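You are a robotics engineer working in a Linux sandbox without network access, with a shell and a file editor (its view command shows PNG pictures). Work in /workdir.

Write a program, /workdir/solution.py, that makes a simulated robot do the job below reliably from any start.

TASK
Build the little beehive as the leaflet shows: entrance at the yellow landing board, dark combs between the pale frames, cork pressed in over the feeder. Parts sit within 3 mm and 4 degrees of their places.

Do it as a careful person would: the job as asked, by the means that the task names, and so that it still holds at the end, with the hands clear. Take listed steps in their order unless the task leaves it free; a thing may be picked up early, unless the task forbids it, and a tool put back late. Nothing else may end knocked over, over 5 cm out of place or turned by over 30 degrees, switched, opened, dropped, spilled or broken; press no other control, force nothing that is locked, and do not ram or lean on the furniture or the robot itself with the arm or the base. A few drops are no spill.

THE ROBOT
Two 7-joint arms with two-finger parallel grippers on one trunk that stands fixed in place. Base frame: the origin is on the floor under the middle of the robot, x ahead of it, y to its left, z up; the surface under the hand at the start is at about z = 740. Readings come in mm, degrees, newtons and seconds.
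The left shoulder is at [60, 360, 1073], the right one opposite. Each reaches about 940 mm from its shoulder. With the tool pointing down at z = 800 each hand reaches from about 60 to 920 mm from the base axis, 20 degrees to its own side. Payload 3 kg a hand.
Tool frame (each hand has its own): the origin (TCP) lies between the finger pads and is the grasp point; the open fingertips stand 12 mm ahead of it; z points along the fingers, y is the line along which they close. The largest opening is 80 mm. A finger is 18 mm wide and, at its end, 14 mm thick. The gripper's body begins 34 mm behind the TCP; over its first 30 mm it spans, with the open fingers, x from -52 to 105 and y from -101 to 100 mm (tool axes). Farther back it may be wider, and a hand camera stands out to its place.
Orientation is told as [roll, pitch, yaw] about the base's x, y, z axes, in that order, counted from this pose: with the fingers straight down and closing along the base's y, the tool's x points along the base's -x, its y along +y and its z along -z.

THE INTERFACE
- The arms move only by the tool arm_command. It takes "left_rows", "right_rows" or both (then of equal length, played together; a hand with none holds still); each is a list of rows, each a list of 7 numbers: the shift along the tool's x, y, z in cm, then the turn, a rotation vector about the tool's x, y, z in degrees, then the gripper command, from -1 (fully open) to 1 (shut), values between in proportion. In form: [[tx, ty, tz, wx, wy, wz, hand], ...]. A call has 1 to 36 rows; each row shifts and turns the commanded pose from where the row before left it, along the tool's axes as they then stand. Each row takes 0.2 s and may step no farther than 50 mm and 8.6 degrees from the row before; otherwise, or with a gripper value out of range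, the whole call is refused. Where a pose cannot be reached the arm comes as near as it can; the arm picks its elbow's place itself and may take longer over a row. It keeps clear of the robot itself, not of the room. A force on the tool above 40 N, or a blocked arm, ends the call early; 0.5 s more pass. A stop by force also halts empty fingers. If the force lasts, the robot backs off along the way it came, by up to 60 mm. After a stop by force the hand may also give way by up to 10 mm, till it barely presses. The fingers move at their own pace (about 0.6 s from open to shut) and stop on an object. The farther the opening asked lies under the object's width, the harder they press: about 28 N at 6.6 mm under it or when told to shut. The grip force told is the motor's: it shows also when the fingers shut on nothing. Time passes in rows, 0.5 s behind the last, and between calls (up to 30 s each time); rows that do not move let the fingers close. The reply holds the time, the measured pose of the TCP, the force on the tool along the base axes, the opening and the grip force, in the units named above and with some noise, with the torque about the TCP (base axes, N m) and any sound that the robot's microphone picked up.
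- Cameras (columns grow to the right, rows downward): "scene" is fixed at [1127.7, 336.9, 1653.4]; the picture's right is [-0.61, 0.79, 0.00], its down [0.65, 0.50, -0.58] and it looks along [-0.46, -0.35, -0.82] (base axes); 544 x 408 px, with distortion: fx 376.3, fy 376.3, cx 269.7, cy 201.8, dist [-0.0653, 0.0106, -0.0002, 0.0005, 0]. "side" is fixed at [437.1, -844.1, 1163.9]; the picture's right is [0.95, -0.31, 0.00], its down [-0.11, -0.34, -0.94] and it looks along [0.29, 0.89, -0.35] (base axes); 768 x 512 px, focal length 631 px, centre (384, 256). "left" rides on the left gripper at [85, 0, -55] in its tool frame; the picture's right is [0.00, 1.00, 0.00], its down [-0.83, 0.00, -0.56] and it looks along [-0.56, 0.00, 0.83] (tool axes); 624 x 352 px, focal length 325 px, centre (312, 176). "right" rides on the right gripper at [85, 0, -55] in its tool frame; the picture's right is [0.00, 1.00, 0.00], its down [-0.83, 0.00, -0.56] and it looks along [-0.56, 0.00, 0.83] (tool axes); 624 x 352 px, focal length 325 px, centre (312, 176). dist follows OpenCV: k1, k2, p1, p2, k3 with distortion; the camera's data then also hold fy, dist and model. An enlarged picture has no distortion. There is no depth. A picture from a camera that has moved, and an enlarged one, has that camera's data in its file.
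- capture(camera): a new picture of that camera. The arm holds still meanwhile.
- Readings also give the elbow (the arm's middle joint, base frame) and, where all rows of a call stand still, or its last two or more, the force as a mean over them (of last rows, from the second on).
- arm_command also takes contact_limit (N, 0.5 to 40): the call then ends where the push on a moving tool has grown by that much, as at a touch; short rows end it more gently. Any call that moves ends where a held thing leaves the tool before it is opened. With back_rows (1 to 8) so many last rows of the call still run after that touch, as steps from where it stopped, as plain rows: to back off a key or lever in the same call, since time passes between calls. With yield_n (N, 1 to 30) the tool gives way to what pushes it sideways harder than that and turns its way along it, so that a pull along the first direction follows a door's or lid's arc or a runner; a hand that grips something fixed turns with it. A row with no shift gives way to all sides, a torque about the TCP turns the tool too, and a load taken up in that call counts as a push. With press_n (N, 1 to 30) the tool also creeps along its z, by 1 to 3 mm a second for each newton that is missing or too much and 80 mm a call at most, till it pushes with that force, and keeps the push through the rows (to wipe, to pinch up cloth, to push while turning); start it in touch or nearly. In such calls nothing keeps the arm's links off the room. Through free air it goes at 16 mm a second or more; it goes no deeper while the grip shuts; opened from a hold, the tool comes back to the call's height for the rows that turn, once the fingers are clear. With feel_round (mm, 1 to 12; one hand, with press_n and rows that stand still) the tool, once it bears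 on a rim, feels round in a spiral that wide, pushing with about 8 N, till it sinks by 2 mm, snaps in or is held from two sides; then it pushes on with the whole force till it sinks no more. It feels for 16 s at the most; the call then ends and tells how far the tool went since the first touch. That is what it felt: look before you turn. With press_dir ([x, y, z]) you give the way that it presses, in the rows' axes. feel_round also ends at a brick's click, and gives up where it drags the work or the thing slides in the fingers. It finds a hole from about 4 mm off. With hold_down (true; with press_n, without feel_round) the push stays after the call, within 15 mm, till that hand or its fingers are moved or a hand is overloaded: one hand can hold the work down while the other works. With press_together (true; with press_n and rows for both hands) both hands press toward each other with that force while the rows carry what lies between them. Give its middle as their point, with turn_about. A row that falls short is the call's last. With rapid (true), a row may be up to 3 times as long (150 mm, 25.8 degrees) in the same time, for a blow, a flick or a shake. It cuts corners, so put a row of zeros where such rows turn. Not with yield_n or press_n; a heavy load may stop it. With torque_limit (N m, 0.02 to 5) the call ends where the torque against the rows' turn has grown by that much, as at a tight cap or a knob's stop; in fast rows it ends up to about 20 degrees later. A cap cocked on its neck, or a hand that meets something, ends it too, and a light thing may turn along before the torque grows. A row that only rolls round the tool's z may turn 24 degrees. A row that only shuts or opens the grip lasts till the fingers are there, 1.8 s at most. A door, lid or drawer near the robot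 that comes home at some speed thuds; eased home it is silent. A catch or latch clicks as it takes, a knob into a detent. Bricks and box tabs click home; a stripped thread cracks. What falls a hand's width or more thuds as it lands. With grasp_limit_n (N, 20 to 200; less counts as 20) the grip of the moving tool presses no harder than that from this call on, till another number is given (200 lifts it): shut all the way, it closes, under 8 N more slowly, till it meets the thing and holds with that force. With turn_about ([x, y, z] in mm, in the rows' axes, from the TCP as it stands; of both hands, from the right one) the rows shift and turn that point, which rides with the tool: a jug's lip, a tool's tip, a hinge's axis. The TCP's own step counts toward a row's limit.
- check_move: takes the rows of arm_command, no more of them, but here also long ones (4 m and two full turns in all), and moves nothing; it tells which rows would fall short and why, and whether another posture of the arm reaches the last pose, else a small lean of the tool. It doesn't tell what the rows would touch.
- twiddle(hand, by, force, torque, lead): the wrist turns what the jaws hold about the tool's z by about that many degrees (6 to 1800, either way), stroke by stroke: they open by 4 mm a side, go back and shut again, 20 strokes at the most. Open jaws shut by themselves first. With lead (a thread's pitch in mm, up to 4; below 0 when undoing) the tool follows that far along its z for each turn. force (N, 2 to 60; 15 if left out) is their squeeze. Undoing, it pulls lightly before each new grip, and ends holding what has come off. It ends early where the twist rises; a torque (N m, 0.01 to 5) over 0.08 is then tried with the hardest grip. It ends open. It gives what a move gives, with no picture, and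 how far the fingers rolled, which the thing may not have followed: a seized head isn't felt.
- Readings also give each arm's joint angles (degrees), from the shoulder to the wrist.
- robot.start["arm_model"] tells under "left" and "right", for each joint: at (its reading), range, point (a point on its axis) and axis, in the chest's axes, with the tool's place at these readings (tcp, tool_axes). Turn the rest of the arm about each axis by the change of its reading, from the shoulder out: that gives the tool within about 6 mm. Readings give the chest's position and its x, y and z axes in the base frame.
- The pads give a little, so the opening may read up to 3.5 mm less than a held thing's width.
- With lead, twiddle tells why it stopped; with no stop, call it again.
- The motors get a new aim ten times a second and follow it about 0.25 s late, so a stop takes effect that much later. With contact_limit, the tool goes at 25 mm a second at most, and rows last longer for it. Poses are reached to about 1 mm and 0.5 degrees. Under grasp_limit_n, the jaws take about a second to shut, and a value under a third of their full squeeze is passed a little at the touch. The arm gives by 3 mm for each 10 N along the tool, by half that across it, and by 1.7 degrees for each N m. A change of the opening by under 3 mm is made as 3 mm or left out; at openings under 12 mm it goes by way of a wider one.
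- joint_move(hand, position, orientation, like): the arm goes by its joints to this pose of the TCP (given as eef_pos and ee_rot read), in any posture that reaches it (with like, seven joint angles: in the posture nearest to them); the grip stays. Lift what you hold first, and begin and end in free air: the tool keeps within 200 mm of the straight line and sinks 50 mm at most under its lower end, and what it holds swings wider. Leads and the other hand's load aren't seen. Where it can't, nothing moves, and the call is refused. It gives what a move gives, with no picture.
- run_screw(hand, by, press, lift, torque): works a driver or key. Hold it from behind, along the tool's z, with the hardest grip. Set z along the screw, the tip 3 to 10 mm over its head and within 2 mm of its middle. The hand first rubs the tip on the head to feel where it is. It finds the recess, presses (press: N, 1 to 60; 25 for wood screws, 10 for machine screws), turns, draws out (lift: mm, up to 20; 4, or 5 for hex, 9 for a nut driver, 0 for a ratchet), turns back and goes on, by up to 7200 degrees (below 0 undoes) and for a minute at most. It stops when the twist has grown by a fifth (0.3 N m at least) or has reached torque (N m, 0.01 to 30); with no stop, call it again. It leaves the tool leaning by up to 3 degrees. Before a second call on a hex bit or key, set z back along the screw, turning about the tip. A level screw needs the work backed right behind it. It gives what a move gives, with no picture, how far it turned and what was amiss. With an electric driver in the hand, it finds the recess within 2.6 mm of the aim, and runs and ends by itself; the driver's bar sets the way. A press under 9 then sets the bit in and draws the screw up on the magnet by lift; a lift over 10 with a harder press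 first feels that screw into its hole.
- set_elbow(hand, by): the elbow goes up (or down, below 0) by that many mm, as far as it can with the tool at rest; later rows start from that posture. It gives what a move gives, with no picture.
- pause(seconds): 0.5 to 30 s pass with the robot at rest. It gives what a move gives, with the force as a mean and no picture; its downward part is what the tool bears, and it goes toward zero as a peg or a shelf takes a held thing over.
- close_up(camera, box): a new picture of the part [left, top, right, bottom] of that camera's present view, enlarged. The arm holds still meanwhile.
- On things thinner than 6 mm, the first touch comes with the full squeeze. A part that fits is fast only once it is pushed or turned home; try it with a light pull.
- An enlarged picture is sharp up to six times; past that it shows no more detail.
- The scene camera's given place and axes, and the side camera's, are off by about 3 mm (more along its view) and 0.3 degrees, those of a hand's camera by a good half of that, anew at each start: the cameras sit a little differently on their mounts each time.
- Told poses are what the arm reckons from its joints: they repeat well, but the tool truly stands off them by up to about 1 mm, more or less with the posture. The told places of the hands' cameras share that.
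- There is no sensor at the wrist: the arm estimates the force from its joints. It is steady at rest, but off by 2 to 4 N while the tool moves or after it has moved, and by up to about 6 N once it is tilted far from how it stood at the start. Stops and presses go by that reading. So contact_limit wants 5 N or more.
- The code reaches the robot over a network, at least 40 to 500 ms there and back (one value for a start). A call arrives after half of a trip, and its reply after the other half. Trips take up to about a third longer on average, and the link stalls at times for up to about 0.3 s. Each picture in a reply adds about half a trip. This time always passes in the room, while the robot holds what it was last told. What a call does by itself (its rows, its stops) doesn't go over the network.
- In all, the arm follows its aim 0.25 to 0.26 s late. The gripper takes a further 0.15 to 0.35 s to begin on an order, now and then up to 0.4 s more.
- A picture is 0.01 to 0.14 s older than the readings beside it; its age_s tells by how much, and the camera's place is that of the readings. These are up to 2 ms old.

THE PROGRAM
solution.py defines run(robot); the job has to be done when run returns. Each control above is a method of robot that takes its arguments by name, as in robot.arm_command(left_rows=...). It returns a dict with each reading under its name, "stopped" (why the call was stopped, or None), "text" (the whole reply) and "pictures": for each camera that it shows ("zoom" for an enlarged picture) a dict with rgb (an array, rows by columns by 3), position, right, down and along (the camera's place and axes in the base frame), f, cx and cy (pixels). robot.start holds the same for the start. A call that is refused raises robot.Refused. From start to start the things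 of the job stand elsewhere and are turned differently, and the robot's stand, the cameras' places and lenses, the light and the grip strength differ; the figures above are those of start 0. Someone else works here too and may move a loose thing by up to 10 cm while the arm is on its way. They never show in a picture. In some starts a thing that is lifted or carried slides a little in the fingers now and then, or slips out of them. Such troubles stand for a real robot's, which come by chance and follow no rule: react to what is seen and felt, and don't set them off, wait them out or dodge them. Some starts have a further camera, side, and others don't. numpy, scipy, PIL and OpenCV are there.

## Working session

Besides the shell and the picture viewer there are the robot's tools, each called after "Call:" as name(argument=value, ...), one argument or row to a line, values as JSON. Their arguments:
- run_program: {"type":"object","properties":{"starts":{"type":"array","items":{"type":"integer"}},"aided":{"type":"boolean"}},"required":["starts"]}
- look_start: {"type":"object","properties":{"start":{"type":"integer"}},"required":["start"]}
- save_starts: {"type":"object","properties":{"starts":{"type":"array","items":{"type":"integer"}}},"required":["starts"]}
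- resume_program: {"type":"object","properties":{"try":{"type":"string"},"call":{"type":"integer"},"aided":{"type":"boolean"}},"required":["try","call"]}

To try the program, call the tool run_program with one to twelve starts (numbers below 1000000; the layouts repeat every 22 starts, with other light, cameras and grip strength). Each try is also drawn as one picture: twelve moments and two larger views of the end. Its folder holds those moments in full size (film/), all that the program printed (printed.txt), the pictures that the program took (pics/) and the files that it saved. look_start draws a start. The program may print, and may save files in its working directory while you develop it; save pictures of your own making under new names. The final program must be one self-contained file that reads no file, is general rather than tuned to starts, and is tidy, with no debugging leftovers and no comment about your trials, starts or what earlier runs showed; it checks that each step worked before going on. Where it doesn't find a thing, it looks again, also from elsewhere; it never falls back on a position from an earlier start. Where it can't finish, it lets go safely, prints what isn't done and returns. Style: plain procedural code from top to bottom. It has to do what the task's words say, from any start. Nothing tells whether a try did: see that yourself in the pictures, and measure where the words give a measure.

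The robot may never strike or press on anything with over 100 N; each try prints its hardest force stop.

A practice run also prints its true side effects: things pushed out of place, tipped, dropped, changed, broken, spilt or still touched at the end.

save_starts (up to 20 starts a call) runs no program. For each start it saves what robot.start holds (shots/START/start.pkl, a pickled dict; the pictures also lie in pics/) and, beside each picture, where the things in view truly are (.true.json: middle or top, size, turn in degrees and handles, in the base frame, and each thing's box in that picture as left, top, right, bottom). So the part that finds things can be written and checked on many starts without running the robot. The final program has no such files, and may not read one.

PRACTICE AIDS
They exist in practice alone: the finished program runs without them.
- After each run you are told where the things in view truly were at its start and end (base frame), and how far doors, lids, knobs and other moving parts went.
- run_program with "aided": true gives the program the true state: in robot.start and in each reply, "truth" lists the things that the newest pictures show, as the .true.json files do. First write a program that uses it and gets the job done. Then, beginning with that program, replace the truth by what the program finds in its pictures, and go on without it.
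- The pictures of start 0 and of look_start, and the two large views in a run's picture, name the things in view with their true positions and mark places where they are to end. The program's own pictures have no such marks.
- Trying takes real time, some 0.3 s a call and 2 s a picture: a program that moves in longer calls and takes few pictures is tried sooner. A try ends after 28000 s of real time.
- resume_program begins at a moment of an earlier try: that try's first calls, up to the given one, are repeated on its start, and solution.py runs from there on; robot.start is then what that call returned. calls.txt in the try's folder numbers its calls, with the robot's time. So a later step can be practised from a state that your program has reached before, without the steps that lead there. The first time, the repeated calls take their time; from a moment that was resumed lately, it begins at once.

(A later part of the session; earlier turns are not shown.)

```bash
cd /workdir && cat src/3_vision.py src/4_motion.py
```

```text
# ---------------------------------------------------------------- seeing

places = {}   # part -> its pose, as last seen
hands = {}    # side -> what is known of that hand

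ON_TABLE = np.array([20, 20, 0.15, 0.03, 0.03, 10])    # how far a fit may move a part, in the part's axes
IN_STAND = np.array([20, 20, 0.3, 0.5, 0.1, 10])
LOOSE = np.array([20, 20, 8, 4, 4, 10])
MOUNT_DOUBT = np.array([2, 2, 4, 0.25, 0.25, 0.25])    # how far off a camera may be, in its own axes
EYE_DOUBT = np.array([0.5, 0.5, 0.8, 0.08, 0.08, 0.08])    # the same, once it has been calibrated


def view_of(picture, side):
    """A hand camera's picture, made ready for matching."""
    told = np.eye(4)
    axes = np.c_[picture["right"], picture["down"], picture["along"]]
    told[:3, :3], told[:3, 3] = Rotation.from_matrix(axes).as_matrix(), picture["position"]
    image = np.log(cv2.GaussianBlur(picture["rgb"].astype(np.float32), (0, 0), 0.7) + 20)
    dx, dy = (cv2.Sobel(image, -1, *order, scale=1 / 8) for order in ((1, 0), (0, 1)))
    slopes = np.array([norm(dx * np.cos(a) + dy * np.sin(a), axis=2) for a in np.arange(8) * np.pi / 8])
    lines = np.clip((slopes - np.roll(slopes, 4, 0) - 0.008) / 0.04, 0, 1).astype(np.float32)
    blockers = [(hand["tool"], hand_solids(hand["opening"]) + CAMERA_SOLIDS * (other != side))
                for other, hand in hands.items()]
    return {"side": side, "told": told, "offset": hands[side]["mount"], "blockers": blockers,
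            "f": picture["f"], "centre": np.array([picture["cx"], picture["cy"]]) - 0.5,
            "image": image, "lines": np.array([cv2.GaussianBlur(line, (0, 0), 1.3) for line in lines]),
            "colours": np.dstack([image[..., 0] - image[..., 1], image[..., 2] - image[..., 1], image[..., 1]])}


def camera(view):
    return view["told"] @ twist(view["offset"])


def pixels(view, points):
    """Where points given in the camera's axes show."""
    return view["centre"] + view["f"] * points[..., :2] / np.maximum(points[..., 2:], 1)


def nearest_pixels(view, at):
    """Rows and columns at these picture positions, and whether they lie in the picture."""
    rows, columns = view["image"].shape[:2]
    inside = (at[..., 0] > 3) & (at[..., 0] < columns - 4) & (at[..., 1] > 3) & (at[..., 1] < rows - 4)
    at = np.where(inside[..., None], at + 0.5, 0).astype(int)
    return at[..., 1], at[..., 0], inside


def in_sight(view, name, T, points):
    """Which of a part's points the camera sees, with the part at T."""
    eye = camera(view)
    seen = nearest_pixels(view, pixels(view, apply(inv(eye) @ T, points)))[2]
    blockers = [(T, shape_of(name)["solids"]), *view["blockers"]]
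    blockers += [(place, shape_of(other)["solids"]) for other, place in places.items() if other != name]
    for place, solids in blockers:
        back = inv(place)
        seen[seen] = ~hidden(apply(back @ T, points[seen]), (back @ eye)[:3, 3], solids)
    return seen


def colour_match(view, points, colours):
    rows, columns, inside = nearest_pixels(view, pixels(view, points))
    spread = np.hypot((0.05, 0.05, 0.22), np.multiply(colours, (0.1, 0.13, 0)))
    misfit = (((view["colours"][rows, columns] - colours) / spread) ** 2).sum(-1)
    return np.where(inside, 1 / (1 + (misfit / 4) ** 2), 0.3)


def edge_match(view, poses, points, ways):
    """For each pose, how well edges run through the points in the given ways."""
    poses = inv(camera(view)) @ poses
    at = pixels(view, apply(poses, points))
    along = pixels(view, apply(poses, points + ways)) - at
    across = np.round(np.arctan2(along[..., 0], -along[..., 1]) * 8 / np.pi).astype(int) % 8
    rows, columns, inside = nearest_pixels(view, at)
    return np.where(inside, view["lines"][across, rows, columns], 0.2).mean(-1)


def best_match(name, views, T, poses):
    """Of the poses near T, the one whose edges agree best with the pictures."""
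    model, scores = shape_of(name), np.zeros(len(poses))
    for view in views:
        seen = np.flatnonzero(in_sight(view, name, T, model["points"]))
        some = seen[::max(1, len(seen) // 100)]
        if len(some):
            scores += len(seen) * edge_match(view, poses, model["points"][some], model["ways"][some])
    return poses[scores.argmax()]


def find_edges(view, name, T, reach):
    """For a part's edge points in sight: the nearest edge in the picture, within about reach pixels (more if near)."""
    model = shape_of(name)
    seen = in_sight(view, name, T, model["points"])
    points, to_camera = model["points"][seen], inv(camera(view)) @ T
    if len(points) == 0:
        return points, np.zeros((0, 2)), np.zeros((0, 2)), np.zeros(0)
    at = pixels(view, apply(to_camera, points))
    along = pixels(view, apply(to_camera, points + model["ways"][seen])) - at
    along /= norm(along, axis=1, keepdims=True) + 1e-9
    across = along[:, ::-1] * (1, -1)
    reach = reach * np.clip(view["f"] / apply(to_camera, points)[:, 2:] / 2, 1, 2.5)
    steps = np.arange(-int(reach.max()) - 3, int(reach.max()) + 4)
    profile = 0
    for k in range(-2, 3):
        line = ((at + k * along)[:, None] + steps[:, None] * across[:, None]).astype(np.float32)
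        profile += cv2.remap(view["image"], line, None, cv2.INTER_LINEAR, borderMode=cv2.BORDER_REPLICATE) / 5
    slope = norm(profile[:, 2:] - profile[:, :-2], axis=2)
    before, here, after = slope[:, :-2], slope[:, 1:-1], slope[:, 2:]
    merit = ((here >= before) & (here > after)) * np.minimum(here, 0.3) * np.exp(-(steps[2:-2] / reach) ** 2)
    best = np.arange(len(points)), merit.argmax(1)
    offset = steps[2:-2][best[1]] + (0.5 * (before - after) / np.minimum(before - 2 * here + after, -1e-6))[best]
    found = merit[best] > 0
    weight = np.clip((here[best] - 0.03) / 0.1, 0, 1) * found
    return points, at + (offset * found)[:, None] * across, across, weight


def edge_misses(view, T, edges):
    """By how many pixels a part at T misses the edges found for it, and the pixels to a millimetre there.

    Also gives how these misses change with a twist of the part and with one of the camera.
    """
    points, at, across, _ = edges
    to_camera = inv(camera(view)) @ T
    seen = apply(to_camera, points)
    scale = view["f"] / seen[:, 2]
    pull = scale[:, None] * np.c_[across, -(across * seen[:, :2]).sum(1) / seen[:, 2]]
    own = pull @ to_camera[:3, :3]
    return (((pixels(view, seen) - at) * across).sum(1), scale,
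            np.c_[own, np.radians(np.cross(points, own))], -np.c_[pull, np.radians(np.cross(seen, pull))])


def edge_share(name, T, views):
    """The share of a part's edge points in sight that lie on edges of the pictures."""
    hits = []
    for view in views:
        edges = find_edges(view, name, T, 2)
        miss, scale, _, _ = edge_misses(view, T, edges)
        hits += list((edges[3] > 0.1) & (abs(miss) < np.hypot(0.85, 0.45 * scale)))
    return float(np.mean(hits)) if len(hits) >= 12 else 0.0


def fit_together(views, parts, reaches, eye_doubts=None):
    """Lays the edges of parts on those of the pictures, and gives the parts' poses.

    A part is given by its name, its likeliest pose, the doubt about that and the pose to begin from.
    The cameras named in eye_doubts are fitted along with the parts.
    """
    sides = list(eye_doubts or {})
    offsets = {view["side"]: view["offset"] for view in views}
    state = np.array([untwist(inv(likely) @ start) for _, likely, _, start in parts]
                     + [offsets[side] - hands[side]["mount"] for side in sides])
    stiffness = 1 / np.ravel([doubt for _, _, doubt, _ in parts] + [eye_doubts[side] for side in sides]) ** 2
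    for reach in reaches:
        blocks = []
        for view in views:
            for k, (name, likely, _, _) in enumerate(parts):
                T = likely @ twist(state[k])
                edges = find_edges(view, name, T, reach)
                miss, scale, by_part, by_eye = edge_misses(view, T, edges)
                slopes = np.zeros((len(miss), *state.shape))
                slopes[:, k] = by_part
                if view["side"] in sides:
                    slopes[:, len(parts) + sides.index(view["side"])] = by_eye
                blocks.append((miss, edges[3] / (1.5 + scale ** 2 / 2), np.hypot(reach / 3, 0.25 * scale) * np.clip(scale / 2, 1, reach / 1.5),
                               slopes.reshape(len(miss), state.size)))
        miss, weight, spread, slopes = (np.concatenate(column) for column in zip(*blocks))
        step = np.zeros(state.size)
        for _ in range(6):
            trust = weight / (1 + ((miss + slopes @ step) / spread) ** 2) ** 2
            step = np.linalg.solve(slopes.T @ (trust[:, None] * slopes) + np.diag(stiffness),
                                   -slopes.T @ (trust * miss) - stiffness * state.ravel())
        state += step.reshape(state.shape)
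        for view in views:
            if view["side"] in sides:
                view["offset"] = hands[view["side"]]["mount"] + state[len(parts) + sides.index(view["side"])]
    return [likely @ twist(moved) for (_, likely, _, _), moved in zip(parts, state)]


def fit(name, likely, views, doubt, reaches=(7, 5, 3.5, 2.5, 2, 1.5, 1.5), start=None):
    """The pose of one part, and the share of its edges that are matched."""
    T, = fit_together(views, [(name, likely, doubt, likely if start is None else start)], reaches)
    return T, edge_share(name, T, views)


def track(name, likely, views, doubt, others, start=None):
    """Fits a part that may have gone to one of the other poses."""
    here = fit(name, likely, views, doubt, (4, 3, 2.5, 2, 1.5), start)
    there = fit(name, likely, views, doubt, (4, 3, 2.5, 2, 1.5), best_match(name, views, here[0], others))
    return there if there[1] > here[1] + 0.04 else here


def colour_share(name, T, view):
    """How well the part's spots in sight have their colours."""
    model = shape_of(name)
    seen = in_sight(view, name, T, model["spots"])
    if not seen.any():
        return 0.5
    return colour_match(view, apply(inv(camera(view)) @ T, model["spots"][seen]), model["colours"][seen]).mean()


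def taken(name, T):
    """Whether another part is known to be where this one would be."""
    middle = apply(T, shape_of(name)["bounds"].mean(0))
    return any((planes[:, :3] @ apply(inv(place), middle) - planes[:, 3]).max() < 4
               for other, place in places.items() if other != name for planes in shape_of(other)["solids"])


def search(name, view, rest, doubt, near=None):
    """Looks all over a picture for a part that rests as in the pose rest, but anywhere and turned anyhow."""
    model = shape_of(name)
    overhead = apply(inv(rest), (0, 0, 5000))
    on_top = ~np.any([hidden(model["spots"], eye, model["solids"])
                      for eye in apply(inv(rest), grid(both(600), both(600), [5000]))], axis=0)
    marks, colours = apply(rest, model["spots"][on_top]), model["colours"][on_top]
    outline = np.flatnonzero(~hidden(model["points"], overhead, model["solids"]))
    outline = outline[apply(rest, model["points"][outline])[:, 2] > marks[:, 2].min() - 3]
    outline = outline[::max(1, len(outline) // 120)]
    to_camera = inv(camera(view))

    anchors = grid(np.arange(TABLE_X[0], 1000, 2.5), np.arange(*TABLE_Y, 2.5), [marks[0, 2]])
    if near is not None:
        anchors = anchors[norm(anchors[:, :2] - near[:2, 3], axis=1) < 280]
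    anchors = anchors[colour_match(view, apply(to_camera, anchors), colours[0]) > 0.4]
    anchors = anchors[::max(1, round(len(anchors) / 5000))]
    if len(anchors) == 0:
        return None, 0.0
    span = norm(marks[:, :2] - marks[0, :2], axis=1).max()
    poses, scores = [], []
    for yaw in np.arange(0, 360, 360 / round(span * 1.3)):
        turn = pose(yaw=yaw)
        origins = anchors - apply(turn, marks[0])
        score = colour_match(view, apply(to_camera, origins[:, None] + apply(turn, marks)), colours).mean(1)
        best = np.argsort(-score)[:600]
        poses.append(twist(np.c_[origins[best], np.zeros((len(best), 3))]) @ turn @ rest)
        scores.append(score[best])
    poses, scores = np.concatenate(poses), np.concatenate(scores)
    best = np.argsort(-scores)[:12000]
    poses = poses[best]
    scores = scores[best] * edge_match(view, poses, model["points"][outline], model["ways"][outline])

    found, merit, fits = None, 0.0, 0
    while fits < 5 and scores.max() > 0.1:
        guess = poses[scores.argmax()]
        like = norm(poses[:, :3, 3] - guess[:3, 3], axis=1) < 8
        if span > 30:
            like &= (poses[:, :3, :3] * guess[:3, :3]).sum((1, 2)) > 2.9
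        scores[like] = 0
        if not taken(name, guess):
            fits += 1
            T, share = fit(name, guess, [view], doubt)
            share *= colour_share(name, T, view) ** 0.7
            if share > merit and not taken(name, T):
                found, merit = T, share
    return found, merit


# ---------------------------------------------------------------- moving

class Setback(Exception):
    """A step did not work out, and may be begun anew."""


class GiveUp(Exception):
    """The job cannot be finished."""


DOWN = np.diag([-1.0, 1.0, -1.0, 1.0])      # the tool with its fingers straight down
CAMERA = pose((85, 0, -55), pitch=-34) @ pose(yaw=90)       # a hand's camera, in the tool's axes
PICTURE, FOCAL = np.array([624, 352]), 325
SIGN = {"left": 1, "right": -1}
OTHER = {"left": "right", "right": "left"}
CLEAR_Z = TABLE + 240                       # at this height the tool, and what it carries, passes over everything
LONGEST = 716.0                             # the arm from shoulder to wrist, stretched as far as is sound


def shoulder(side):
    return np.array([60.0, 360.0 * SIGN[side], 1073.0])


def stretch(side, T):
    """How far the wrist is from the shoulder with the tool at T."""
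    way = apply(T, (0, 0, -207)) - shoulder(side)
    along = way @ T[:3, 2]
    return np.hypot(along, norm(way - along * T[:3, 2]) - 88)


def drawn_in(side, T, limit=LONGEST - 4):
    """T, drawn toward the shoulder as far as is needed to reach it."""
    way = (shoulder(side) - T[:3, 3]) * (1, 1, 0)
    for back in range(0, 400, 2):
        nearer = shift(*way / norm(way) * back) @ T
        if stretch(side, nearer) <= limit:
            break
    return nearer


def bearing(side, T):
    way = T[:3, 3] - shoulder(side)
    return np.degrees(np.arctan2(way[1], way[0]))


def wrist_turn(side, T):
    """How far the last joint stands from the middle of its range, about, with the tool at T."""
    return wrap(heading(T @ DOWN) - bearing(side, T) + 45 * SIGN[side])


def note(reply):
    """Takes over the readings of a reply."""
    for side, hand in hands.items():
        if side + "_eef_pos" in reply:
            hand["tool"] = pose(reply[side + "_eef_pos"], *reply[side + "_ee_rot"]) @ DOWN
            hand["opening"] = reply[side + "_gripper_width"]
            hand["force"] = np.array(reply[side + "_contact_force"])
            hand["joints"] = np.array(reply[side + "_joint angles"])
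            hand["heard"] = reply.get("heard", "")
            if hand["holds"]:
                places[hand["holds"]] = hand["tool"] @ hand["held"]
    return reply


def check_holds():
    for hand in hands.values():
        if hand["holds"] and hand["opening"] < 4:
            name, hand["holds"] = hand["holds"], None
            raise Setback(f"the {name} slipped out of the fingers")


def follow(robot, side, path, **options):
    """Runs the tool through the poses, one a row. Tells whether it went through without a stop."""
    hand = hands[side]
    for first in range(0, len(path), 36):
        rows = []
        for T in path[first:first + 36]:
            step = untwist(inv(hand["aim"]) @ T)
            rows.append([*map(float, step[:3] / 10), *map(float, step[3:]), hand["grip"]])
            hand["aim"] = T
        reply = note(robot.arm_command(**{side + "_rows": rows}, **options))
        distance, angle = apart(hand["aim"], hand["tool"])
        trace("follow", side, reply, len(rows))
        short = reply["stopped"] or angle > 2.5 or (distance > 6 and norm(hand["force"]) < 8)
        if short:
            hand["aim"] = hand["tool"]
        check_holds()
        if short:
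            return False
    return True


def line(A, B, step=40.0, turn=7.5):
    """Poses from A to B, at most step and turn apart, with a gentle start and end."""
    distance, angle = apart(A, B)
    count = max(distance / step, angle / turn, 1e-6)
    shares = np.ones(int(np.ceil(count)))
    if count > 1.5 and step > 12:
        shares = np.r_[0.3, 0.7, shares[1:], 0.7, 0.3]
    spin = untwist(inv(A) @ B)[3:]
    return [shift(*(B - A)[:3, 3] * s) @ A @ twist(np.r_[0, 0, 0, spin * s]) for s in np.cumsum(shares) / shares.sum()]


def move(robot, side, *stops, step=40.0, rest=1, **options):
    """Moves in straight lines through the stops and rests at the last. Tells whether it got there."""
    path = [hands[side]["aim"]]
    for T in stops:
        path += line(path[-1], T, step)
    return follow(robot, side, path[1:] + path[-1:] * rest, **options)


def raised(T, height):
    return shift(z=max(0.0, height - T[2, 3])) @ T


def swing(side, A, B):
    """Poses from A to B that turn the hand the way round that the wrist allows."""
    turn = wrist_turn(side, B) + bearing(side, B) - wrist_turn(side, A) - bearing(side, A)
    unturned = B.copy()
    unturned[:3, :3] = pose(yaw=-turn)[:3, :3] @ B[:3, :3]
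    distance, lean = apart(A, unturned)
    count = int(np.ceil(max(distance / 42, (abs(turn) + lean) / 8, 1e-6)))
    shares = np.r_[0.3, 0.7, np.ones(count - 1), 0.7, 0.3] if count > 1 else np.ones(1)
    spin, path = untwist(inv(A) @ unturned)[3:], []
    for s in np.cumsum(shares) / shares.sum():
        T = pose(yaw=turn * s) @ A @ twist(np.r_[0, 0, 0, spin * s])
        T[:3, 3] = A[:3, 3] + (B - A)[:3, 3] * s
        path.append(T)
    return path


def unwind(robot, side, goal):
    """Takes an empty hand high over the goal by the joints, so that the arm is back in its first posture."""
    hand = hands[side]
    move(robot, side, drawn_in(side, raised(hand["aim"], CLEAR_Z + 110), LONGEST), rest=0)
    T = drawn_in(side, raised(goal, CLEAR_Z + 110), LONGEST - 15)
    turn = Rotation.from_matrix((T @ DOWN)[:3, :3]).as_euler("xyz", degrees=True)
    try:
        reply = note(robot.joint_move(hand=side, position=T[:3, 3].tolist(), orientation=turn.tolist(), like=hand["posture"]))
        hand["aim"] = hand["tool"] if reply["stopped"] else T
        trace("follow", side, reply, 0)
    except robot.Refused as refusal:
        trace("refused", refusal)


def travel(robot, side, goal, height=CLEAR_Z):
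    """Goes up, over and down to the goal."""
    hand = hands[side]
    wound_up = abs(hand["joints"] - hand["posture"])[[0, 2]].max() > 40
    if wound_up and not hand["holds"] and apart(hand["aim"], goal)[0] > 150:
        unwind(robot, side, goal)
    start = hand["aim"]
    if norm((goal - start)[:2, 3]) < 12 and apart(start, goal)[1] < 5:
        path = line(start, goal)
    else:
        up, over = drawn_in(side, raised(start, height), LONGEST), drawn_in(side, raised(goal, height), LONGEST)
        path = line(start, up) + swing(side, up, over) + line(over, goal)
    if not follow(robot, side, path + [goal]):
        raise Setback(f"the {side} arm did not get where it was sent")
    hand["aim"] = hand["aim"] @ twist(0.3 * untwist(inv(hand["aim"]) @ hand["tool"]))


def stand_back(robot, side):
    travel(robot, side, pose((470, 520 * SIGN[side], 1130)) @ DOWN)


def set_opening(robot, side, width):
    hands[side]["grip"] = float(1 - width / 40)
    return follow(robot, side, [hands[side]["aim"]])


def look(robot, side):
    reply = note(robot.capture(camera=side))
    check_holds()
    return view_of(reply["pictures"][side], side)


def look_closely(robot, side, points):
    """An enlarged picture that holds the points."""
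    seen = apply(inv(hands[side]["tool"] @ CAMERA), points)
    at = PICTURE / 2 + FOCAL * seen[:, :2] / np.maximum(seen[:, 2:], 1)
    half = PICTURE / 2 * np.clip(((np.ptp(at, axis=0) + 20) / PICTURE).max(), 0.25, 1)
    centre = np.clip((at.min(0) + at.max(0)) / 2, half, PICTURE - half)
    frame = [int(round(edge)) for edge in (*centre - half, *centre + half)]
    return view_of(note(robot.close_up(camera=side, box=frame))["pictures"]["zoom"], side)


def viewpoint(side, target, distance, yaw, slant=25.0):
    """The tool pose from which the camera has the target in full view, slant degrees from straight down."""
    T = pose(target, pitch=25 - slant, yaw=yaw) @ DOWN
    return drawn_in(side, T @ shift(-85 + 0.42 * distance, 0, 55 - 0.91 * distance), LONGEST - 15)


def gap(points, ignore=()):
    """For each point, how far it is at least from the table's parts."""
    least = np.full(points.shape[:-1], 1000.0)
    for name, place in places.items():
        if name not in ignore:
            local = apply(inv(place), points.reshape(-1, 3))
            for planes in shape_of(name)["solids"]:
                least = np.minimum(least, (local @ planes[:, :3].T - planes[:, 3]).max(1).reshape(least.shape))
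    return least


def hand_points(opening):
    """Points on the fingers and on the gripper's body, in the tool's axes."""
    half = opening / 2
    return np.r_[grid(both(9), [-half - 14, -half, half, half + 14], [12, 0, -10]),
                 grid(both(11), both(half + 24), [-22]),
                 grid(np.linspace(-52, 105, 12), np.linspace(-101, 101, 15), [-34, -64, -100]),
                 grid(np.linspace(-70, 70, 7), np.linspace(-70, 70, 7), [-140, -190])]
```

```bash
cd /workdir && cat src/5_find.py src/6_take.py
```

```text
# ---------------------------------------------------------------- finding the parts

LONG_WALLS = ["long wall 1", "long wall 2"]
WALLS = LONG_WALLS + ["entrance wall", "vent wall"]
FRAMES = ["feeder", "comb 1", "comb 2", "pale frame 1", "pale frame 2"]
SURE = 0.5      # share of matched edges at which a part counts as seen
astray = set()  # parts that do not stand as they did while they waited


def doubt_of(name):
    return LOOSE if name in astray else IN_STAND if WAITING[kind(name)] else ON_TABLE


def middle(name):
    return apply(places[name], shape_of(name)["bounds"].mean(0))


def level(name):
    """Sets a waiting part's noted pose upright, at its waiting height."""
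    if name not in astray:
        places[name] = pose((*places[name][:2, 3], TABLE + WAITING[kind(name)]), yaw=heading(places[name]))


def find(name, view, near=None):
    """Searches a picture for a waiting part and notes its place."""
    T, merit = search(name, view, shift(z=TABLE + WAITING[kind(name)]), doubt_of(name), near)
    trace("find", name, T, merit)
    if merit > SURE:
        places[name] = T
    return merit > SURE


def survey(robot, side, names):
    """Looks over the hand's side of the table, from one place after another. Gives the parts that it missed."""
    missing = list(names)
    for x, y, yaw in ((740, 170, 0), (720, 330, 0), (740, 0, -20), (700, 400, -80), (700, 100, -100), (700, 550, 0),
                      (820, 250, -40), (640, 200, 60)):
        travel(robot, side, viewpoint(side, (x, y * SIGN[side], TABLE + 70), 470, yaw * SIGN[side]))
        view = look(robot, side)
        missing = [name for name in missing if not find(name, view)]
        if not missing:
            break
    return missing


def note_stand(stand, names):
    """The stand lies under the row of parts that it holds."""
    centre = np.mean([places[name][:2, 3] for name in names], axis=0)
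    places[stand] = pose((*centre, TABLE), yaw=heading(places[names[0]]))


def confirm(name, view):
    """Fits a part near its noted place. Tells whether it is there."""
    level(name)
    nudges = grid(np.arange(-24, 24.1, 1.5), np.arange(-8, 8.1), [0], [0], [0], np.arange(-4, 4.1))
    T, share = track(name, places[name], [view], doubt_of(name), places[name] @ twist(nudges))
    colour = colour_share(name, T, view)
    trace("confirm", name, T, share, colour, places[name])
    there = share > SURE and share * colour ** 0.5 > 0.45
    if there:
        places[name] = T
    return there


def see_again(robot, side, name):
    """Checks that a part is where it was; if not, finds it anew. Tells whether it was there."""
    view, was = look(robot, side), places[name]
    if confirm(name, view):
        return apart(was, places[name])[0] < 8
    if name in astray or not find(name, view, was):
        locate(robot, side, name)
    return False


def locate(robot, side, name):
    astray.discard(name)
    travel(robot, side, viewpoint(side, (*middle(name)[:2], TABLE + 60), 400, 0))
    T, merit = search(name, look(robot, side), shift(z=TABLE + WAITING[kind(name)]), doubt_of(name), places[name])
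    trace("locate", name, T, merit)
    if merit < 0.65:
        raise GiveUp(f"the {name} is not to be found")
    places[name] = T


def calibrate(robot, side, name, yaws):
    """Finds how the camera sits on the hand, from views of one part from several sides."""
    for _ in range(3):
        views = []
        for k, yaw in enumerate(yaws):
            travel(robot, side, viewpoint(side, middle(name), (300, 350)[k % 2], yaw * SIGN[side], (22, 36)[k % 2]))
            views.append(look(robot, side))
        if not confirm(name, views[-1]) and not find(name, views[-1]):
            locate(robot, side, name)
            continue
        level(name)
        T, = fit_together(views, [(name, places[name], ON_TABLE, places[name])], (10, 8, 6, 4, 3, 2, 2, 1.5),
                          {side: MOUNT_DOUBT})
        shares = [edge_share(name, T, [view]) for view in views]
        trace("calibrate", side, name, T, views[0]["offset"], shares)
        if min(shares) > SURE:
            places[name], hands[side]["mount"] = T, views[0]["offset"]
            return
    raise GiveUp(f"there is no steady view of the {name}")


# ---------------------------------------------------------------- taking a part

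# Where the tool holds each kind of part (y, z in the part's axes), and how wide the part is there.
HOLDS = {"long wall": (3.5, -20, 16), "entrance wall": (0, -18, 9), "vent wall": (0, -18, 9), "feeder": (0, 3, 23),
         "comb": (0, 3, 16), "pale frame": (0, 3, 16), "cover": (0, 24.5, 26), "cork": (0, 26, 30), "roof": (0, 78, 16)}
ROUND = ("cover", "cork")


def grasps(name):
    """The ways to hold a part: tool poses in its axes."""
    y, z, _ = HOLDS[kind(name)]
    return [pose((0, y, z), yaw=yaw) @ DOWN for yaw in range(0, 360, 30 if name == "cork" else 90 if name in ROUND else 180)]


def choose_grasp(side, name, goals):
    """The grasp, and the number of the goal among those given, that suit the wrist best."""
    options = []
    for grasp in grasps(name):
        T = places[name] @ grasp
        room = gap(apply(T, hand_points(HOLDS[kind(name)][2] + 16)), [name]).min()
        for k, goal in enumerate(goals):
            turns = abs(wrist_turn(side, T)), abs(wrist_turn(side, goal @ grasp))
            options.append((max(turns) + 0.2 * min(turns) + 30 * max(0, 6 - room), grasp, k))
    return min(options, key=lambda option: option[0])[1:]


def take(robot, side, name, goals):
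    """Picks a part up, so that it can go to one of the goals, and gives that goal's number."""
    hand, width = hands[side], HOLDS[kind(name)][2]
    hand["grip"] = 1 - (width + 16) / 40
    for _ in range(5):
        grasp, chosen = choose_grasp(side, name, goals)
        travel(robot, side, drawn_in(side, raised(places[name] @ grasp, CLEAR_Z)))
        if not see_again(robot, side, name):
            continue
        above = drawn_in(side, shift(z=50) @ places[name] @ grasp, LONGEST + 2)
        if not move(robot, side, above):
            raise Setback(f"the {name} is out of reach")
        if not confirm(name, look(robot, side)):
            continue
        T = places[name] @ grasp
        if name not in astray:
            T = pose(T[:3, 3], yaw=heading(T @ DOWN)) @ DOWN
        if move(robot, side, shift(z=35) @ T, T, step=8, contact_limit=12):
            break
        move(robot, side, above)
    else:
        raise Setback(f"no way to the {name}")
    if not set_opening(robot, side, 0) or abs(hand["opening"] - width) > 4:
        set_opening(robot, side, width + 16)
        move(robot, side, above)
        raise Setback(f"the fingers missed the {name}")
    hand.update(holds=name, held=inv(grasp), taken=inv(grasp))
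    if not move(robot, side, shift(z=28) @ T, step=8, rest=0):
        raise Setback(f"the {name} is stuck")
    travel(robot, side, drawn_in(side, raised(T, CLEAR_Z)))
    return chosen


def let_go(robot, side, wider=12):
    hand = hands[side]
    hand["holds"] = None
    set_opening(robot, side, hand["opening"] + wider)
    move(robot, side, shift(z=30) @ hand["aim"], step=10, rest=0)


def carry(side, T):
    """The tool pose that brings the held part to T."""
    return T @ inv(hands[side]["held"])


def set_aside(robot, side, name):
    """Puts a part down on a free spot of the table."""
    model = shape_of(name)
    reach = model["bounds"][1]
    inside = grid(np.linspace(-reach[0], reach[0], 15), np.linspace(-reach[1], reach[1], 11), [8])
    options = []
    for x, y, yaw in grid(np.arange(580, 800, 20), np.arange(200, 680, 20) * SIGN[side], [0, 90, 180, 270]):
        T = pose((x, y, TABLE), yaw=yaw)
        points = apply(T, inside)
        room = min(gap(points, [name]).min(), (points[:, 0] - TABLE_X[0]).min() + 20,
                   (TABLE_Y[1] - abs(points[:, 1])).min() + 20)
        options.append((min(room, 70) - 0.02 * abs(x - 650) - 0.05 * abs(wrap(yaw - heading(places[name]))), T))
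    goal = max(options, key=lambda option: option[0])[1]
    if not hands[side]["holds"]:
        take(robot, side, name, [goal])
    travel(robot, side, carry(side, shift(z=25) @ goal))
    move(robot, side, carry(side, shift(z=-1) @ goal), step=3, contact_limit=6)
    let_go(robot, side)
    astray.discard(name)
    level(name)


def attempt(robot, step, side, name, *arguments):
    """Does a step with a part, and begins it anew after a setback."""
    for again in range(8):
        try:
            if again:
                move(robot, side, drawn_in(side, raised(hands[side]["aim"], CLEAR_Z), LONGEST), step=12)
            return step(robot, side, name, *arguments)
        except Setback as setback:
            print(f"Setback: {setback}")
    raise GiveUp(f"the {name} gave too many setbacks")
```

```bash
cd /workdir && cat src/7_steps.py src/9_dev.py; cat build.sh mkexp.sh exp/common.py; ls; ls runs 2>/dev/null | tail -40
```

```text
# ---------------------------------------------------------------- step 1: the floor

def plan_drag(ignore):
    """The floor's poses on a clear way to a place where both hands reach all of it, and the least gap on that way."""
    start = np.r_[places["floor"][:2, 3], heading(places["floor"])]
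    outline = shape_of("floor")["points"]
    outline = outline[outline[:, 2] < 20][::3] * (1, 1, 0) + (0, 0, 15)
    square = 90 * np.sign(start[2])
    shares = np.linspace(0, 1, 13)[1:, None]
    options = []
    for end in grid([645, 665, 685], np.arange(-30, 61, 10), square + np.array([-10, 0, 10])):
        for bend in (1, 0.4, 2.5):
            way = start + (end - start) * shares ** np.array([1, bend, bend])
            poses = twist(np.c_[way[:, :2], np.full(12, TABLE), np.zeros((12, 2)), way[:, 2]])
            room = gap(apply(poses, outline), ["floor", *ignore]).min(1)
            merit = (4 * min(room.min(), 12) + min(room[-1], 35) - 0.15 * abs(end[0] - 665) - 0.15 * abs(end[1] - 10)
                     - 0.3 * abs(end[2] - square + 10) - (bend != 1))
            options.append((merit, poses, room.min()))
    return max(options, key=lambda option: option[0])[1:]


def draw_near(robot, side, name):
    """Takes the floor by a post and slides it toward the robot."""
    hand = hands[side]
    hand["grip"] = 1 - 50 / 40
    options = []
    for x, y, yaw, lean in grid(both(95), both(65), both(90), [0, 10, 20, 30, 40]):
        grasp = pose((x, y, 112), pitch=-lean, yaw=yaw) @ DOWN
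        T = places[name] @ grasp
        options.append((lean + max(0, stretch(side, T @ shift(z=-70)) - 690) * 3 + abs(wrist_turn(side, T)) * 0.2
                        + 0.05 * norm(T[:3, 3] - shoulder(side)), grasp))
    grasp = min(options, key=lambda option: option[0])[1]
    travel(robot, side, drawn_in(side, places[name] @ grasp @ shift(z=-140)))
    if not (see_again(robot, side, name) and move(robot, side, places[name] @ grasp @ shift(z=-50))
            and confirm(name, look(robot, side))):
        raise Setback("the floor is not where it was")
    level(name)
    way = plan_drag([])[0]
    there = move(robot, side, places[name] @ grasp, step=8, contact_limit=12)
    try:
        if there and set_opening(robot, side, 0) and abs(hand["opening"] - 24) < 4:
            hand.update(holds=name, held=inv(grasp))
            move(robot, side, *(way @ grasp), step=9)
    finally:
        hand["holds"] = None
        set_opening(robot, side, 50)
        move(robot, side, hand["aim"] @ shift(z=-50), step=15)
        level(name)
    if apart(places[name], way[-1])[0] > 15:
        raise Setback("the floor did not come along")


def prepare_floor(robot):
    calibrate(robot, "left", "cover", (-140, -60, 30))
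    attempt(robot, set_aside, "left", "cover")
    if plan_drag([])[1] < 6 and plan_drag(["cork"])[1] > plan_drag([])[1]:
        attempt(robot, set_aside, "left", "cork")
    attempt(robot, draw_near, "left", "floor")
    calibrate(robot, "left", "floor", (60, 0, -70, -140))
    stand_back(robot, "left")
    calibrate(robot, "right", "floor", (-140, -70, 60, 0))


# ---------------------------------------------------------------- watching the hive

HIVE = np.array([10, 10, 0.5, 0.08, 0.08, 5])
IN_HAND = np.array([10, 0.4, 10, 0.15, 8, 0.4])     # a flat part, which may slide between the pads
BY_KNOB = np.array([3, 3, 5, 4, 4, 3])
built = {}      # part -> its pose in the floor's axes


def move_hive(T):
    places["floor"] = T
    for name, seat in built.items():
        places[name] = T @ seat


def in_hive(name):
    return inv(places["floor"]) @ places[name]


def watch(robot, side, yaw, slant):
    """Sends a hand to where its camera sees the hive and what hangs over it."""
    hands[side]["grip"] = -1.0
    goal = viewpoint(side, apply(places["floor"], (0, 0, 150)), 500, yaw, slant)
    if apart(goal, hands[side]["aim"])[0] > 30:
        travel(robot, side, goal, TABLE + 340)


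def see_hive(view):
    """Measures where the hive stands. Tells whether it is near its noted place."""
    level("floor")
    nudges = grid(np.arange(-15, 16, 1.0), np.arange(-15, 16, 1.0), [0], [0], [0], np.arange(-6, 7, 1))
    T, share = track("floor", places["floor"], [view], HIVE, places["floor"] @ twist(nudges))
    trace("hive", view["side"], T, share)
    move_hive(T if share > SURE else places["floor"])
    return share > SURE


def measure(robot, side, name, likely, doubt, others):
    """Measures the hive, and a part in or over it, in pictures of both hands. Tells whether the part was seen.

    The part's likely pose, and others that it may have gone to, are given by functions of nothing.
    """
    corners = np.r_[apply(places["floor"], grid(both(107), both(77), [70, 125])),
                    apply(places[name], grid(*shape_of(name)["bounds"].T))]
    views = [look(robot, side), look_closely(robot, OTHER[side], corners)]
    eye_doubts = {side: EYE_DOUBT, OTHER[side]: 2 * EYE_DOUBT}
    if not see_hive(views[1]):
        raise Setback("the hive is not to be seen")
    level("floor")
    floor = places["floor"]
    move_hive(*fit_together(views, [("floor", floor, HIVE, floor)], (5, 4, 3, 2), eye_doubts))
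    T, share = track(name, likely(), views, doubt, others(), places[name])
    if share > 0.4:
        hive, T = fit_together(views, [("floor", floor, HIVE, places["floor"]), (name, likely(), doubt, T)],
                               (3, 2, 1.5), eye_doubts)
        move_hive(hive)
        places[name] = T
    trace("measure", name, untwist(inv(likely()) @ T), share, "each", [edge_share(n, U, [v]) for n, U in ((name, T), ("floor", places["floor"])) for v in views],
          places["floor"], *[v["offset"] - hands[v["side"]]["mount"] for v in views])
    return share > 0.4


def see_held(robot, side):
    """Measures how the part sits in the fingers, where it may have slid or swung."""
    hand = hands[side]
    name = hand["holds"]
    if kind(name) == "long wall" and hand["opening"] < 12:      # the pads have left the rail
        hand["taken"][1, 3] = 0
    slides = grid(np.arange(-12, 13, 1.5), [0], np.arange(-6, 27, 1.5), [0], np.arange(-24, 25, 1.5), [0])
    if not measure(robot, side, name, lambda: hand["tool"] @ hand["taken"], BY_KNOB if name in ROUND else IN_HAND,
                   lambda: hand["tool"] @ twist(slides) @ hand["taken"]):
        raise Setback(f"no clear view of the {name} in the hand")
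    hand["held"] = inv(hand["tool"]) @ places[name]


def hover(robot, side, seat, height):
    """Brings the held part over its seat, and measures both the hive and how the part sits in the fingers."""
    for up in (height + 25, height):
        travel(robot, side, carry(side, places["floor"] @ shift(z=up) @ seat), CLEAR_Z + 20 if up > height else TABLE)
        see_held(robot, side)


def off_seat(name, seat):
    """How far the part's farthest corner is from its place."""
    corners = grid(*shape_of(name)["bounds"].T)
    if name not in ("cover", "roof"):
        corners = corners[corners[:, 2] == corners[:, 2].max()]
    return norm(apply(in_hive(name), corners) - apply(seat, corners), axis=1).max()


def check_seat(robot, side, name, seat):
    """Looks whether a part that has been let go sits in its place."""
    travel(robot, side, raised(hands[side]["aim"], CLEAR_Z + 30))
    places[name] = places["floor"] @ seat
    jams = grid([0], [0], np.arange(0, 100, 1.5), [0], np.arange(-9, 9.1, 1.5), [0])
    seen = measure(robot, side, name, lambda: places["floor"] @ seat, np.array([5, 5, 20, 0.7, 5, 3]),
                   lambda: places["floor"] @ seat @ twist(jams))
    trace("seat", name, off_seat(name, seat))
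    if not seen or off_seat(name, seat) > 3.5:
        astray.add(name)
        raise Setback(f"the {name} does not sit in its place")
    built[name] = seat


def settle(robot, side, T, tip):
    """Brings the held part to T, closely at its point tip."""
    hand = hands[side]
    move(robot, side, carry(side, T), step=12, rest=2)
    for _ in range(3):
        miss = apply(T, tip) - apply(places[hand["holds"]], tip)
        if norm(miss) < 0.6:
            break
        move(robot, side, shift(*0.8 * miss) @ hand["aim"], rest=2)


def bring(robot, side, name, seats):
    """Sees to it that the hand holds the part, and gives the seat that it goes to."""
    hand = hands[side]
    if hand["holds"] != name:
        hand["seat"] = seats[take(robot, side, name, [places["floor"] @ seat for seat in seats])]
    return hand["seat"]


# ---------------------------------------------------------------- steps 2 to 7: walls and frames

def ease_in(robot, side, mouth, corner, stages, **options):
    """Works the held part into its opening by way of one lower corner. Tells whether it met no stop.

    With the part at mouth, that corner is level with the rim. A stage gives the corner's offsets toward its
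    own end, toward its own face and upward, and the part's tilts toward that end and that face.
    """
    end, face = np.sign(corner[:2])

    def at(along, across, up, tip, lean):
        return mouth @ pose(corner + (end * along, face * across, up), -face * lean, end * tip) @ shift(*-corner)

    settle(robot, side, at(*stages[0]), corner)
    error = shift(*(hands[side]["aim"] - carry(side, at(*stages[0])))[:3, 3] * 0.5)
    path = []
    for a, b in zip(np.array(stages[:-1], float), np.array(stages[1:], float)):
        count = int(np.ceil(abs((b - a) / (1, 1, 1.2, 0.6, 3)).max()))
        path += [error @ carry(side, at(*a + (b - a) * (k + 1) / count)) for k in range(count)]
        path += path[-1:]
    return follow(robot, side, path, **options)


def toward_shoulder(side, T):
    """The sign of a part's face that looks toward the shoulder."""
    return np.sign(T[:3, 1] @ (shoulder(side) - T[:3, 3]))


def fit_wall(robot, side, name, seats):
    watch(robot, OTHER[side], 25 if name in LONG_WALLS else 60, 60)
    seat = bring(robot, side, name, seats)
    hover(robot, side, seat, 120)
    mouth = places["floor"] @ shift(z=105) @ seat
    corner = np.array([shape_of(name)["bounds"][1, 0], 4.5 * toward_shoulder(side, mouth), -105])
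    tip = np.degrees(3 / corner[0])
    if not ease_in(robot, side, mouth, corner,
                   [(-2, -2, 4, tip, 25), (-2, -2, -2, tip, 25), (1.5, -2, -2, tip, 25), (1.2, -2, -2, 0, 25),
                    (1.0, 0.6, -2, 0, 25), (0.8, 1, -3, 0, 10), (0.5, 0.8, -6, 0, 0), (0.2, 0.3, -14, 0, 0)],
                   contact_limit=10):
        raise Setback(f"the {name} met a post")
    see_held(robot, side)
    miss = untwist(inv(seat) @ in_hive(name))
    trace("entered", miss)
    if miss[2] > 96 or abs(miss[:2]).max() > 3.5:
        raise Setback(f"the {name} missed its grooves")
    move(robot, side, shift(z=-miss[2]) @ hands[side]["aim"], step=5, contact_limit=10)
    trace("down", untwist(inv(seat) @ in_hive(name)))
    if in_hive(name)[2, 3] > seat[2, 3] + 25:
        raise Setback(f"the {name} jammed in its grooves")
    let_go(robot, side)
    check_seat(robot, side, name, seat)


def fit_frame(robot, side, name, seats):
    watch(robot, OTHER[side], -70, 52)
    seat = bring(robot, side, name, seats)
    hover(robot, side, seat, 112)
    if not move(robot, side, carry(side, places["floor"] @ shift(z=29) @ seat), step=5, contact_limit=8):
        raise Setback(f"the {name} met something in the hive")
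    see_held(robot, side)
    inward = -np.sign(seat[0, 3] * seat[0, 1]) * (name == "feeder")
    across = 1.2 * abs(inward)
    ease_in(robot, side, places["floor"] @ shift(z=19) @ seat, np.array([60.5, 1e-3 * (inward or 1), -10]),
            [(-1.5, across, 4, 2.5, 0), (-1.5, across, -2.5, 2.5, 0), (0.8, across, -2.5, 2.5, 0),
             (0.8, across, -3.5, 0, 0), (0.2, across, -9, 0, 0)], contact_limit=8)
    see_held(robot, side)
    miss = untwist(inv(seat) @ in_hive(name))
    trace("entered", miss)
    if miss[2] > 14 or abs(miss[:2]).max() > 3.5 or abs(miss[4]) > 3:
        raise Setback(f"the {name} did not go between the walls")
    let_go(robot, side, 4.5)
    check_seat(robot, side, name, seat)


# ---------------------------------------------------------------- steps 8 to 10: cover, cork and roof

def fit_lid(robot, side, name, seats, height):
    watch(robot, OTHER[side], -50 * SIGN[OTHER[side]], 58)
    seat = bring(robot, side, name, seats)
    hover(robot, side, seat, height + 10)
    settle(robot, side, places["floor"] @ shift(z=height + 3) @ seat, np.zeros(3))
    move(robot, side, shift(z=-height - 4) @ hands[side]["aim"], step=1.5, contact_limit=7)
    trace("down", untwist(inv(seat) @ in_hive(name)))
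    if in_hive(name)[2, 3] > seat[2, 3] + 4:
        raise Setback(f"the {name} did not go down")
    let_go(robot, side)
    check_seat(robot, side, name, seat)


def fit_cork(robot, side, name):
    bring(robot, side, name, [pose((64, 0, 119), yaw=yaw) for yaw in range(0, 360, 30)])
    yaw = -45
    T = pose(apply(places["floor"], (64, 0, 119 + 26 + 70)), yaw=yaw) @ DOWN
    travel(robot, side, T)
    for up in (70, 25):
        see_held(robot, side)
        T, share = fit("cover", places["cover"], [look(robot, side)], HIVE)
        trace("cover", untwist(inv(places["cover"]) @ T), share)
        hole = apply(T, (64, 0, 12))
        move(robot, side, shift(*hole + (0, 0, up / 3) - places[name][:3, 3]) @ hands[side]["aim"], rest=2)
    settle(robot, side, shift(*hole + (0, 0, 2) - places[name][:3, 3]) @ places[name], np.zeros(3))
    move(robot, side, shift(z=-14) @ hands[side]["aim"], step=1, contact_limit=8)
    trace("cork", places[name][:3, 3] - hole, hands[side]["force"])
    let_go(robot, side)
    set_opening(robot, side, 0)
    T = pose(hole + (0, 0, 14.5 + 12), yaw=yaw) @ DOWN
    move(robot, side, shift(z=6) @ T, step=10)
    for depth in range(6, 34, 3):
        pressed = move(robot, side, shift(z=-depth) @ T, step=1, rest=3)
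        trace("press", hands[side]["tool"][:3, 3] - hole, hands[side]["force"])
        if "snap" in hands[side]["heard"] or not pressed:
            break
    move(robot, side, shift(z=30) @ T, step=10)
    set_opening(robot, side, 60)
    travel(robot, side, viewpoint(side, hole, 200, -45, 55))
    view = look(robot, side)
    places["cover"] = fit("cover", places["cover"], [view], HIVE)[0]
    places[name], share = fit(name, shift(*hole + (0, 0, -10.5)), [view], np.array([3, 3, 5, 1, 1, .01]))
    trace("seat", name, untwist(inv(places["cover"]) @ places[name]), share)
    built[name] = pose((64, 0, 119))


def build(robot):
    stand_back(robot, "left")
    missing = survey(robot, "right", ["roof"] + FRAMES)
    stand_back(robot, "right")
    missing += survey(robot, "left", ["cover", "floor"] + WALLS + ["cork"])
    if missing:
        raise GiveUp("not found: " + ", ".join(missing))
    note_stand("frame stand", FRAMES)
    note_stand("wall stand", WALLS)
    prepare_floor(robot)
    walls = sorted(LONG_WALLS, key=lambda name: places[name][0, 3])
    seats = sorted([pose((0, -66, 125)), pose((0, 66, 125), yaw=180)], key=lambda seat: (places["floor"] @ seat)[0, 3])
    for name, seat in zip(walls, seats):
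        attempt(robot, fit_wall, "left", name, [seat])
    for name, x in (("entrance wall", -96), ("vent wall", 96)):
        attempt(robot, fit_wall, "left", name, [pose((x, 0, 125), yaw=yaw) for yaw in both(90)])
    for name, x in zip(FRAMES, (64, 0, -32, 32, -64)):
        attempt(robot, fit_frame, "right", name, [pose((x, 0, 116), yaw=yaw) for yaw in both(90)])
    attempt(robot, fit_lid, "left", "cover", [pose((0, 0, 119))], 6)
    attempt(robot, fit_cork, "left", "cork")
    attempt(robot, fit_lid, "right", "roof", [pose((0, 0, 113), yaw=yaw) for yaw in (0, 180)], 18)


def run(robot):
    for side in SIGN:
        hands[side] = {"mount": np.zeros(6), "grip": -1.0, "holds": None}
    note(robot.start)
    for hand in hands.values():
        hand["aim"], hand["posture"] = hand["tool"], hand["joints"].tolist()
    try:
        build(robot)
    except (GiveUp, Setback, robot.Refused) as trouble:
        print(f"Stopped: {trouble}")
    for side in SIGN:
        stand_back(robot, side)


CALLS = [0]
HOOK = [None]


def trace(tag, *args):
    def show(a):
        if isinstance(a, np.ndarray) and a.shape == (4, 4):
            return str(np.r_[a[:3, 3], Rotation.from_matrix(a[:3, :3]).as_euler("xyz", degrees=True)].round(1))
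        if isinstance(a, (np.ndarray, list)):
            return str(np.round(a, 2))
        return f"{a:.2f}" if isinstance(a, float) else str(a)
    np.set_printoptions(suppress=True, linewidth=200)
    if tag == "follow":
        side, reply, n = args
        h = hands[side]
        sound = [l for l in reply["text"].split("\n") if any(k in l for k in ("sound", "heard", "thud", "click", "microphone"))]
        print(f"  #{CALLS[0]} t{reply['time']} {side[0]} n{n}", show(h["tool"] @ DOWN), "err", untwist(inv(h["aim"]) @ h["tool"]).round(1),
              "F", h["force"], "w", h["opening"], (reply["stopped"] or "")[:80], *sound)
    else:
        print(f"#{CALLS[0]}", tag, *map(show, args))
    if HOOK[0]:
        HOOK[0](tag, args)


class Counted:
    def __init__(self, robot):
        self.robot, self.log = robot, []

    def __getattr__(self, name):
        a = getattr(self.robot, name)
        if name in ("start", "Refused"):
            return a

        def call(**kw):
            r = a(**kw)
            CALLS[0] += 1
            self.log.append((name, {**r, "pictures": {k: {q: v for q, v in p.items() if q != "rgb"} for k, p in r.get("pictures", {}).items()}}))
            return r
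        return call


_run = run


def run(robot):
    import pickle
    counted = Counted(robot)
    try:
        _run(counted)
    except Exception:
        import traceback
        print(traceback.format_exc())
    print(" " * 2400)
    if not getattr(robot, "__dict__", {}).get("replay"):
        pickle.dump(({k: v for k, v in robot.start.items() if k != "pictures"}, counted.log), open("replies.pkl", "wb"))
cat src/[1-9]*.py > solution.py; python3 -c "import solution"
#!/bin/sh
cat src/[1-9]*.py exp/common.py exp/$1.py > solution.py
def begin(robot):
    for side in SIGN:
        hands[side] = {"mount": np.zeros(6), "grip": -1.0, "holds": None}
    note(robot.start)
    for side, hand in hands.items():
        hand["aim"], hand["posture"] = hand["tool"], [14.0, 3.8, 4.8, 121.2, -0.4, 55.0, 19.0]
        hand["grip"] = float(np.clip(1 - hand["opening"] / 40, -1, 1))


def truth(robot, name, cam="scene"):
    r = robot.capture(camera=cam)
    t = r["truth"]
    t = t["things"] if isinstance(t, dict) else t
    out = [x for x in t if x["name"] == name]
    print("TRUTH", [{k: v for k, v in x.items() if k != "box"} for x in out])
    return out[0] if out else None
build.sh
cols.py
core.py
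dev.py
exp
fit_floor.py
fit_rest.py
fit_u.py
leaf.py
lib0.py
mkexp.sh
mont.py
mos.py
pics
replay.py
runs
shots
solution.py
solution_main.py
src
src_ctx3
src_ctx4
start0
tab.py
tile.py
tsearch.py
v
views.py
vt.py
006_start0
007_start0
008_start0
009_start0
010_start0
011_start0
012_start0
013_start0
013_start23
014_start0
014_start23
015_start0
015_start23
016_start1
016_start2
016_start3
016_start4
016_start5
016_start6
017_start2
017_start3
017_start4
018_start47
018_start51
019_start52
019_start53
019_start54
019_start55
019_start56
019_start57
019_start58
019_start59
019_start60
019_start61
019_start62
019_start63
020_start47
021_start47
022_start47
023_start47
```

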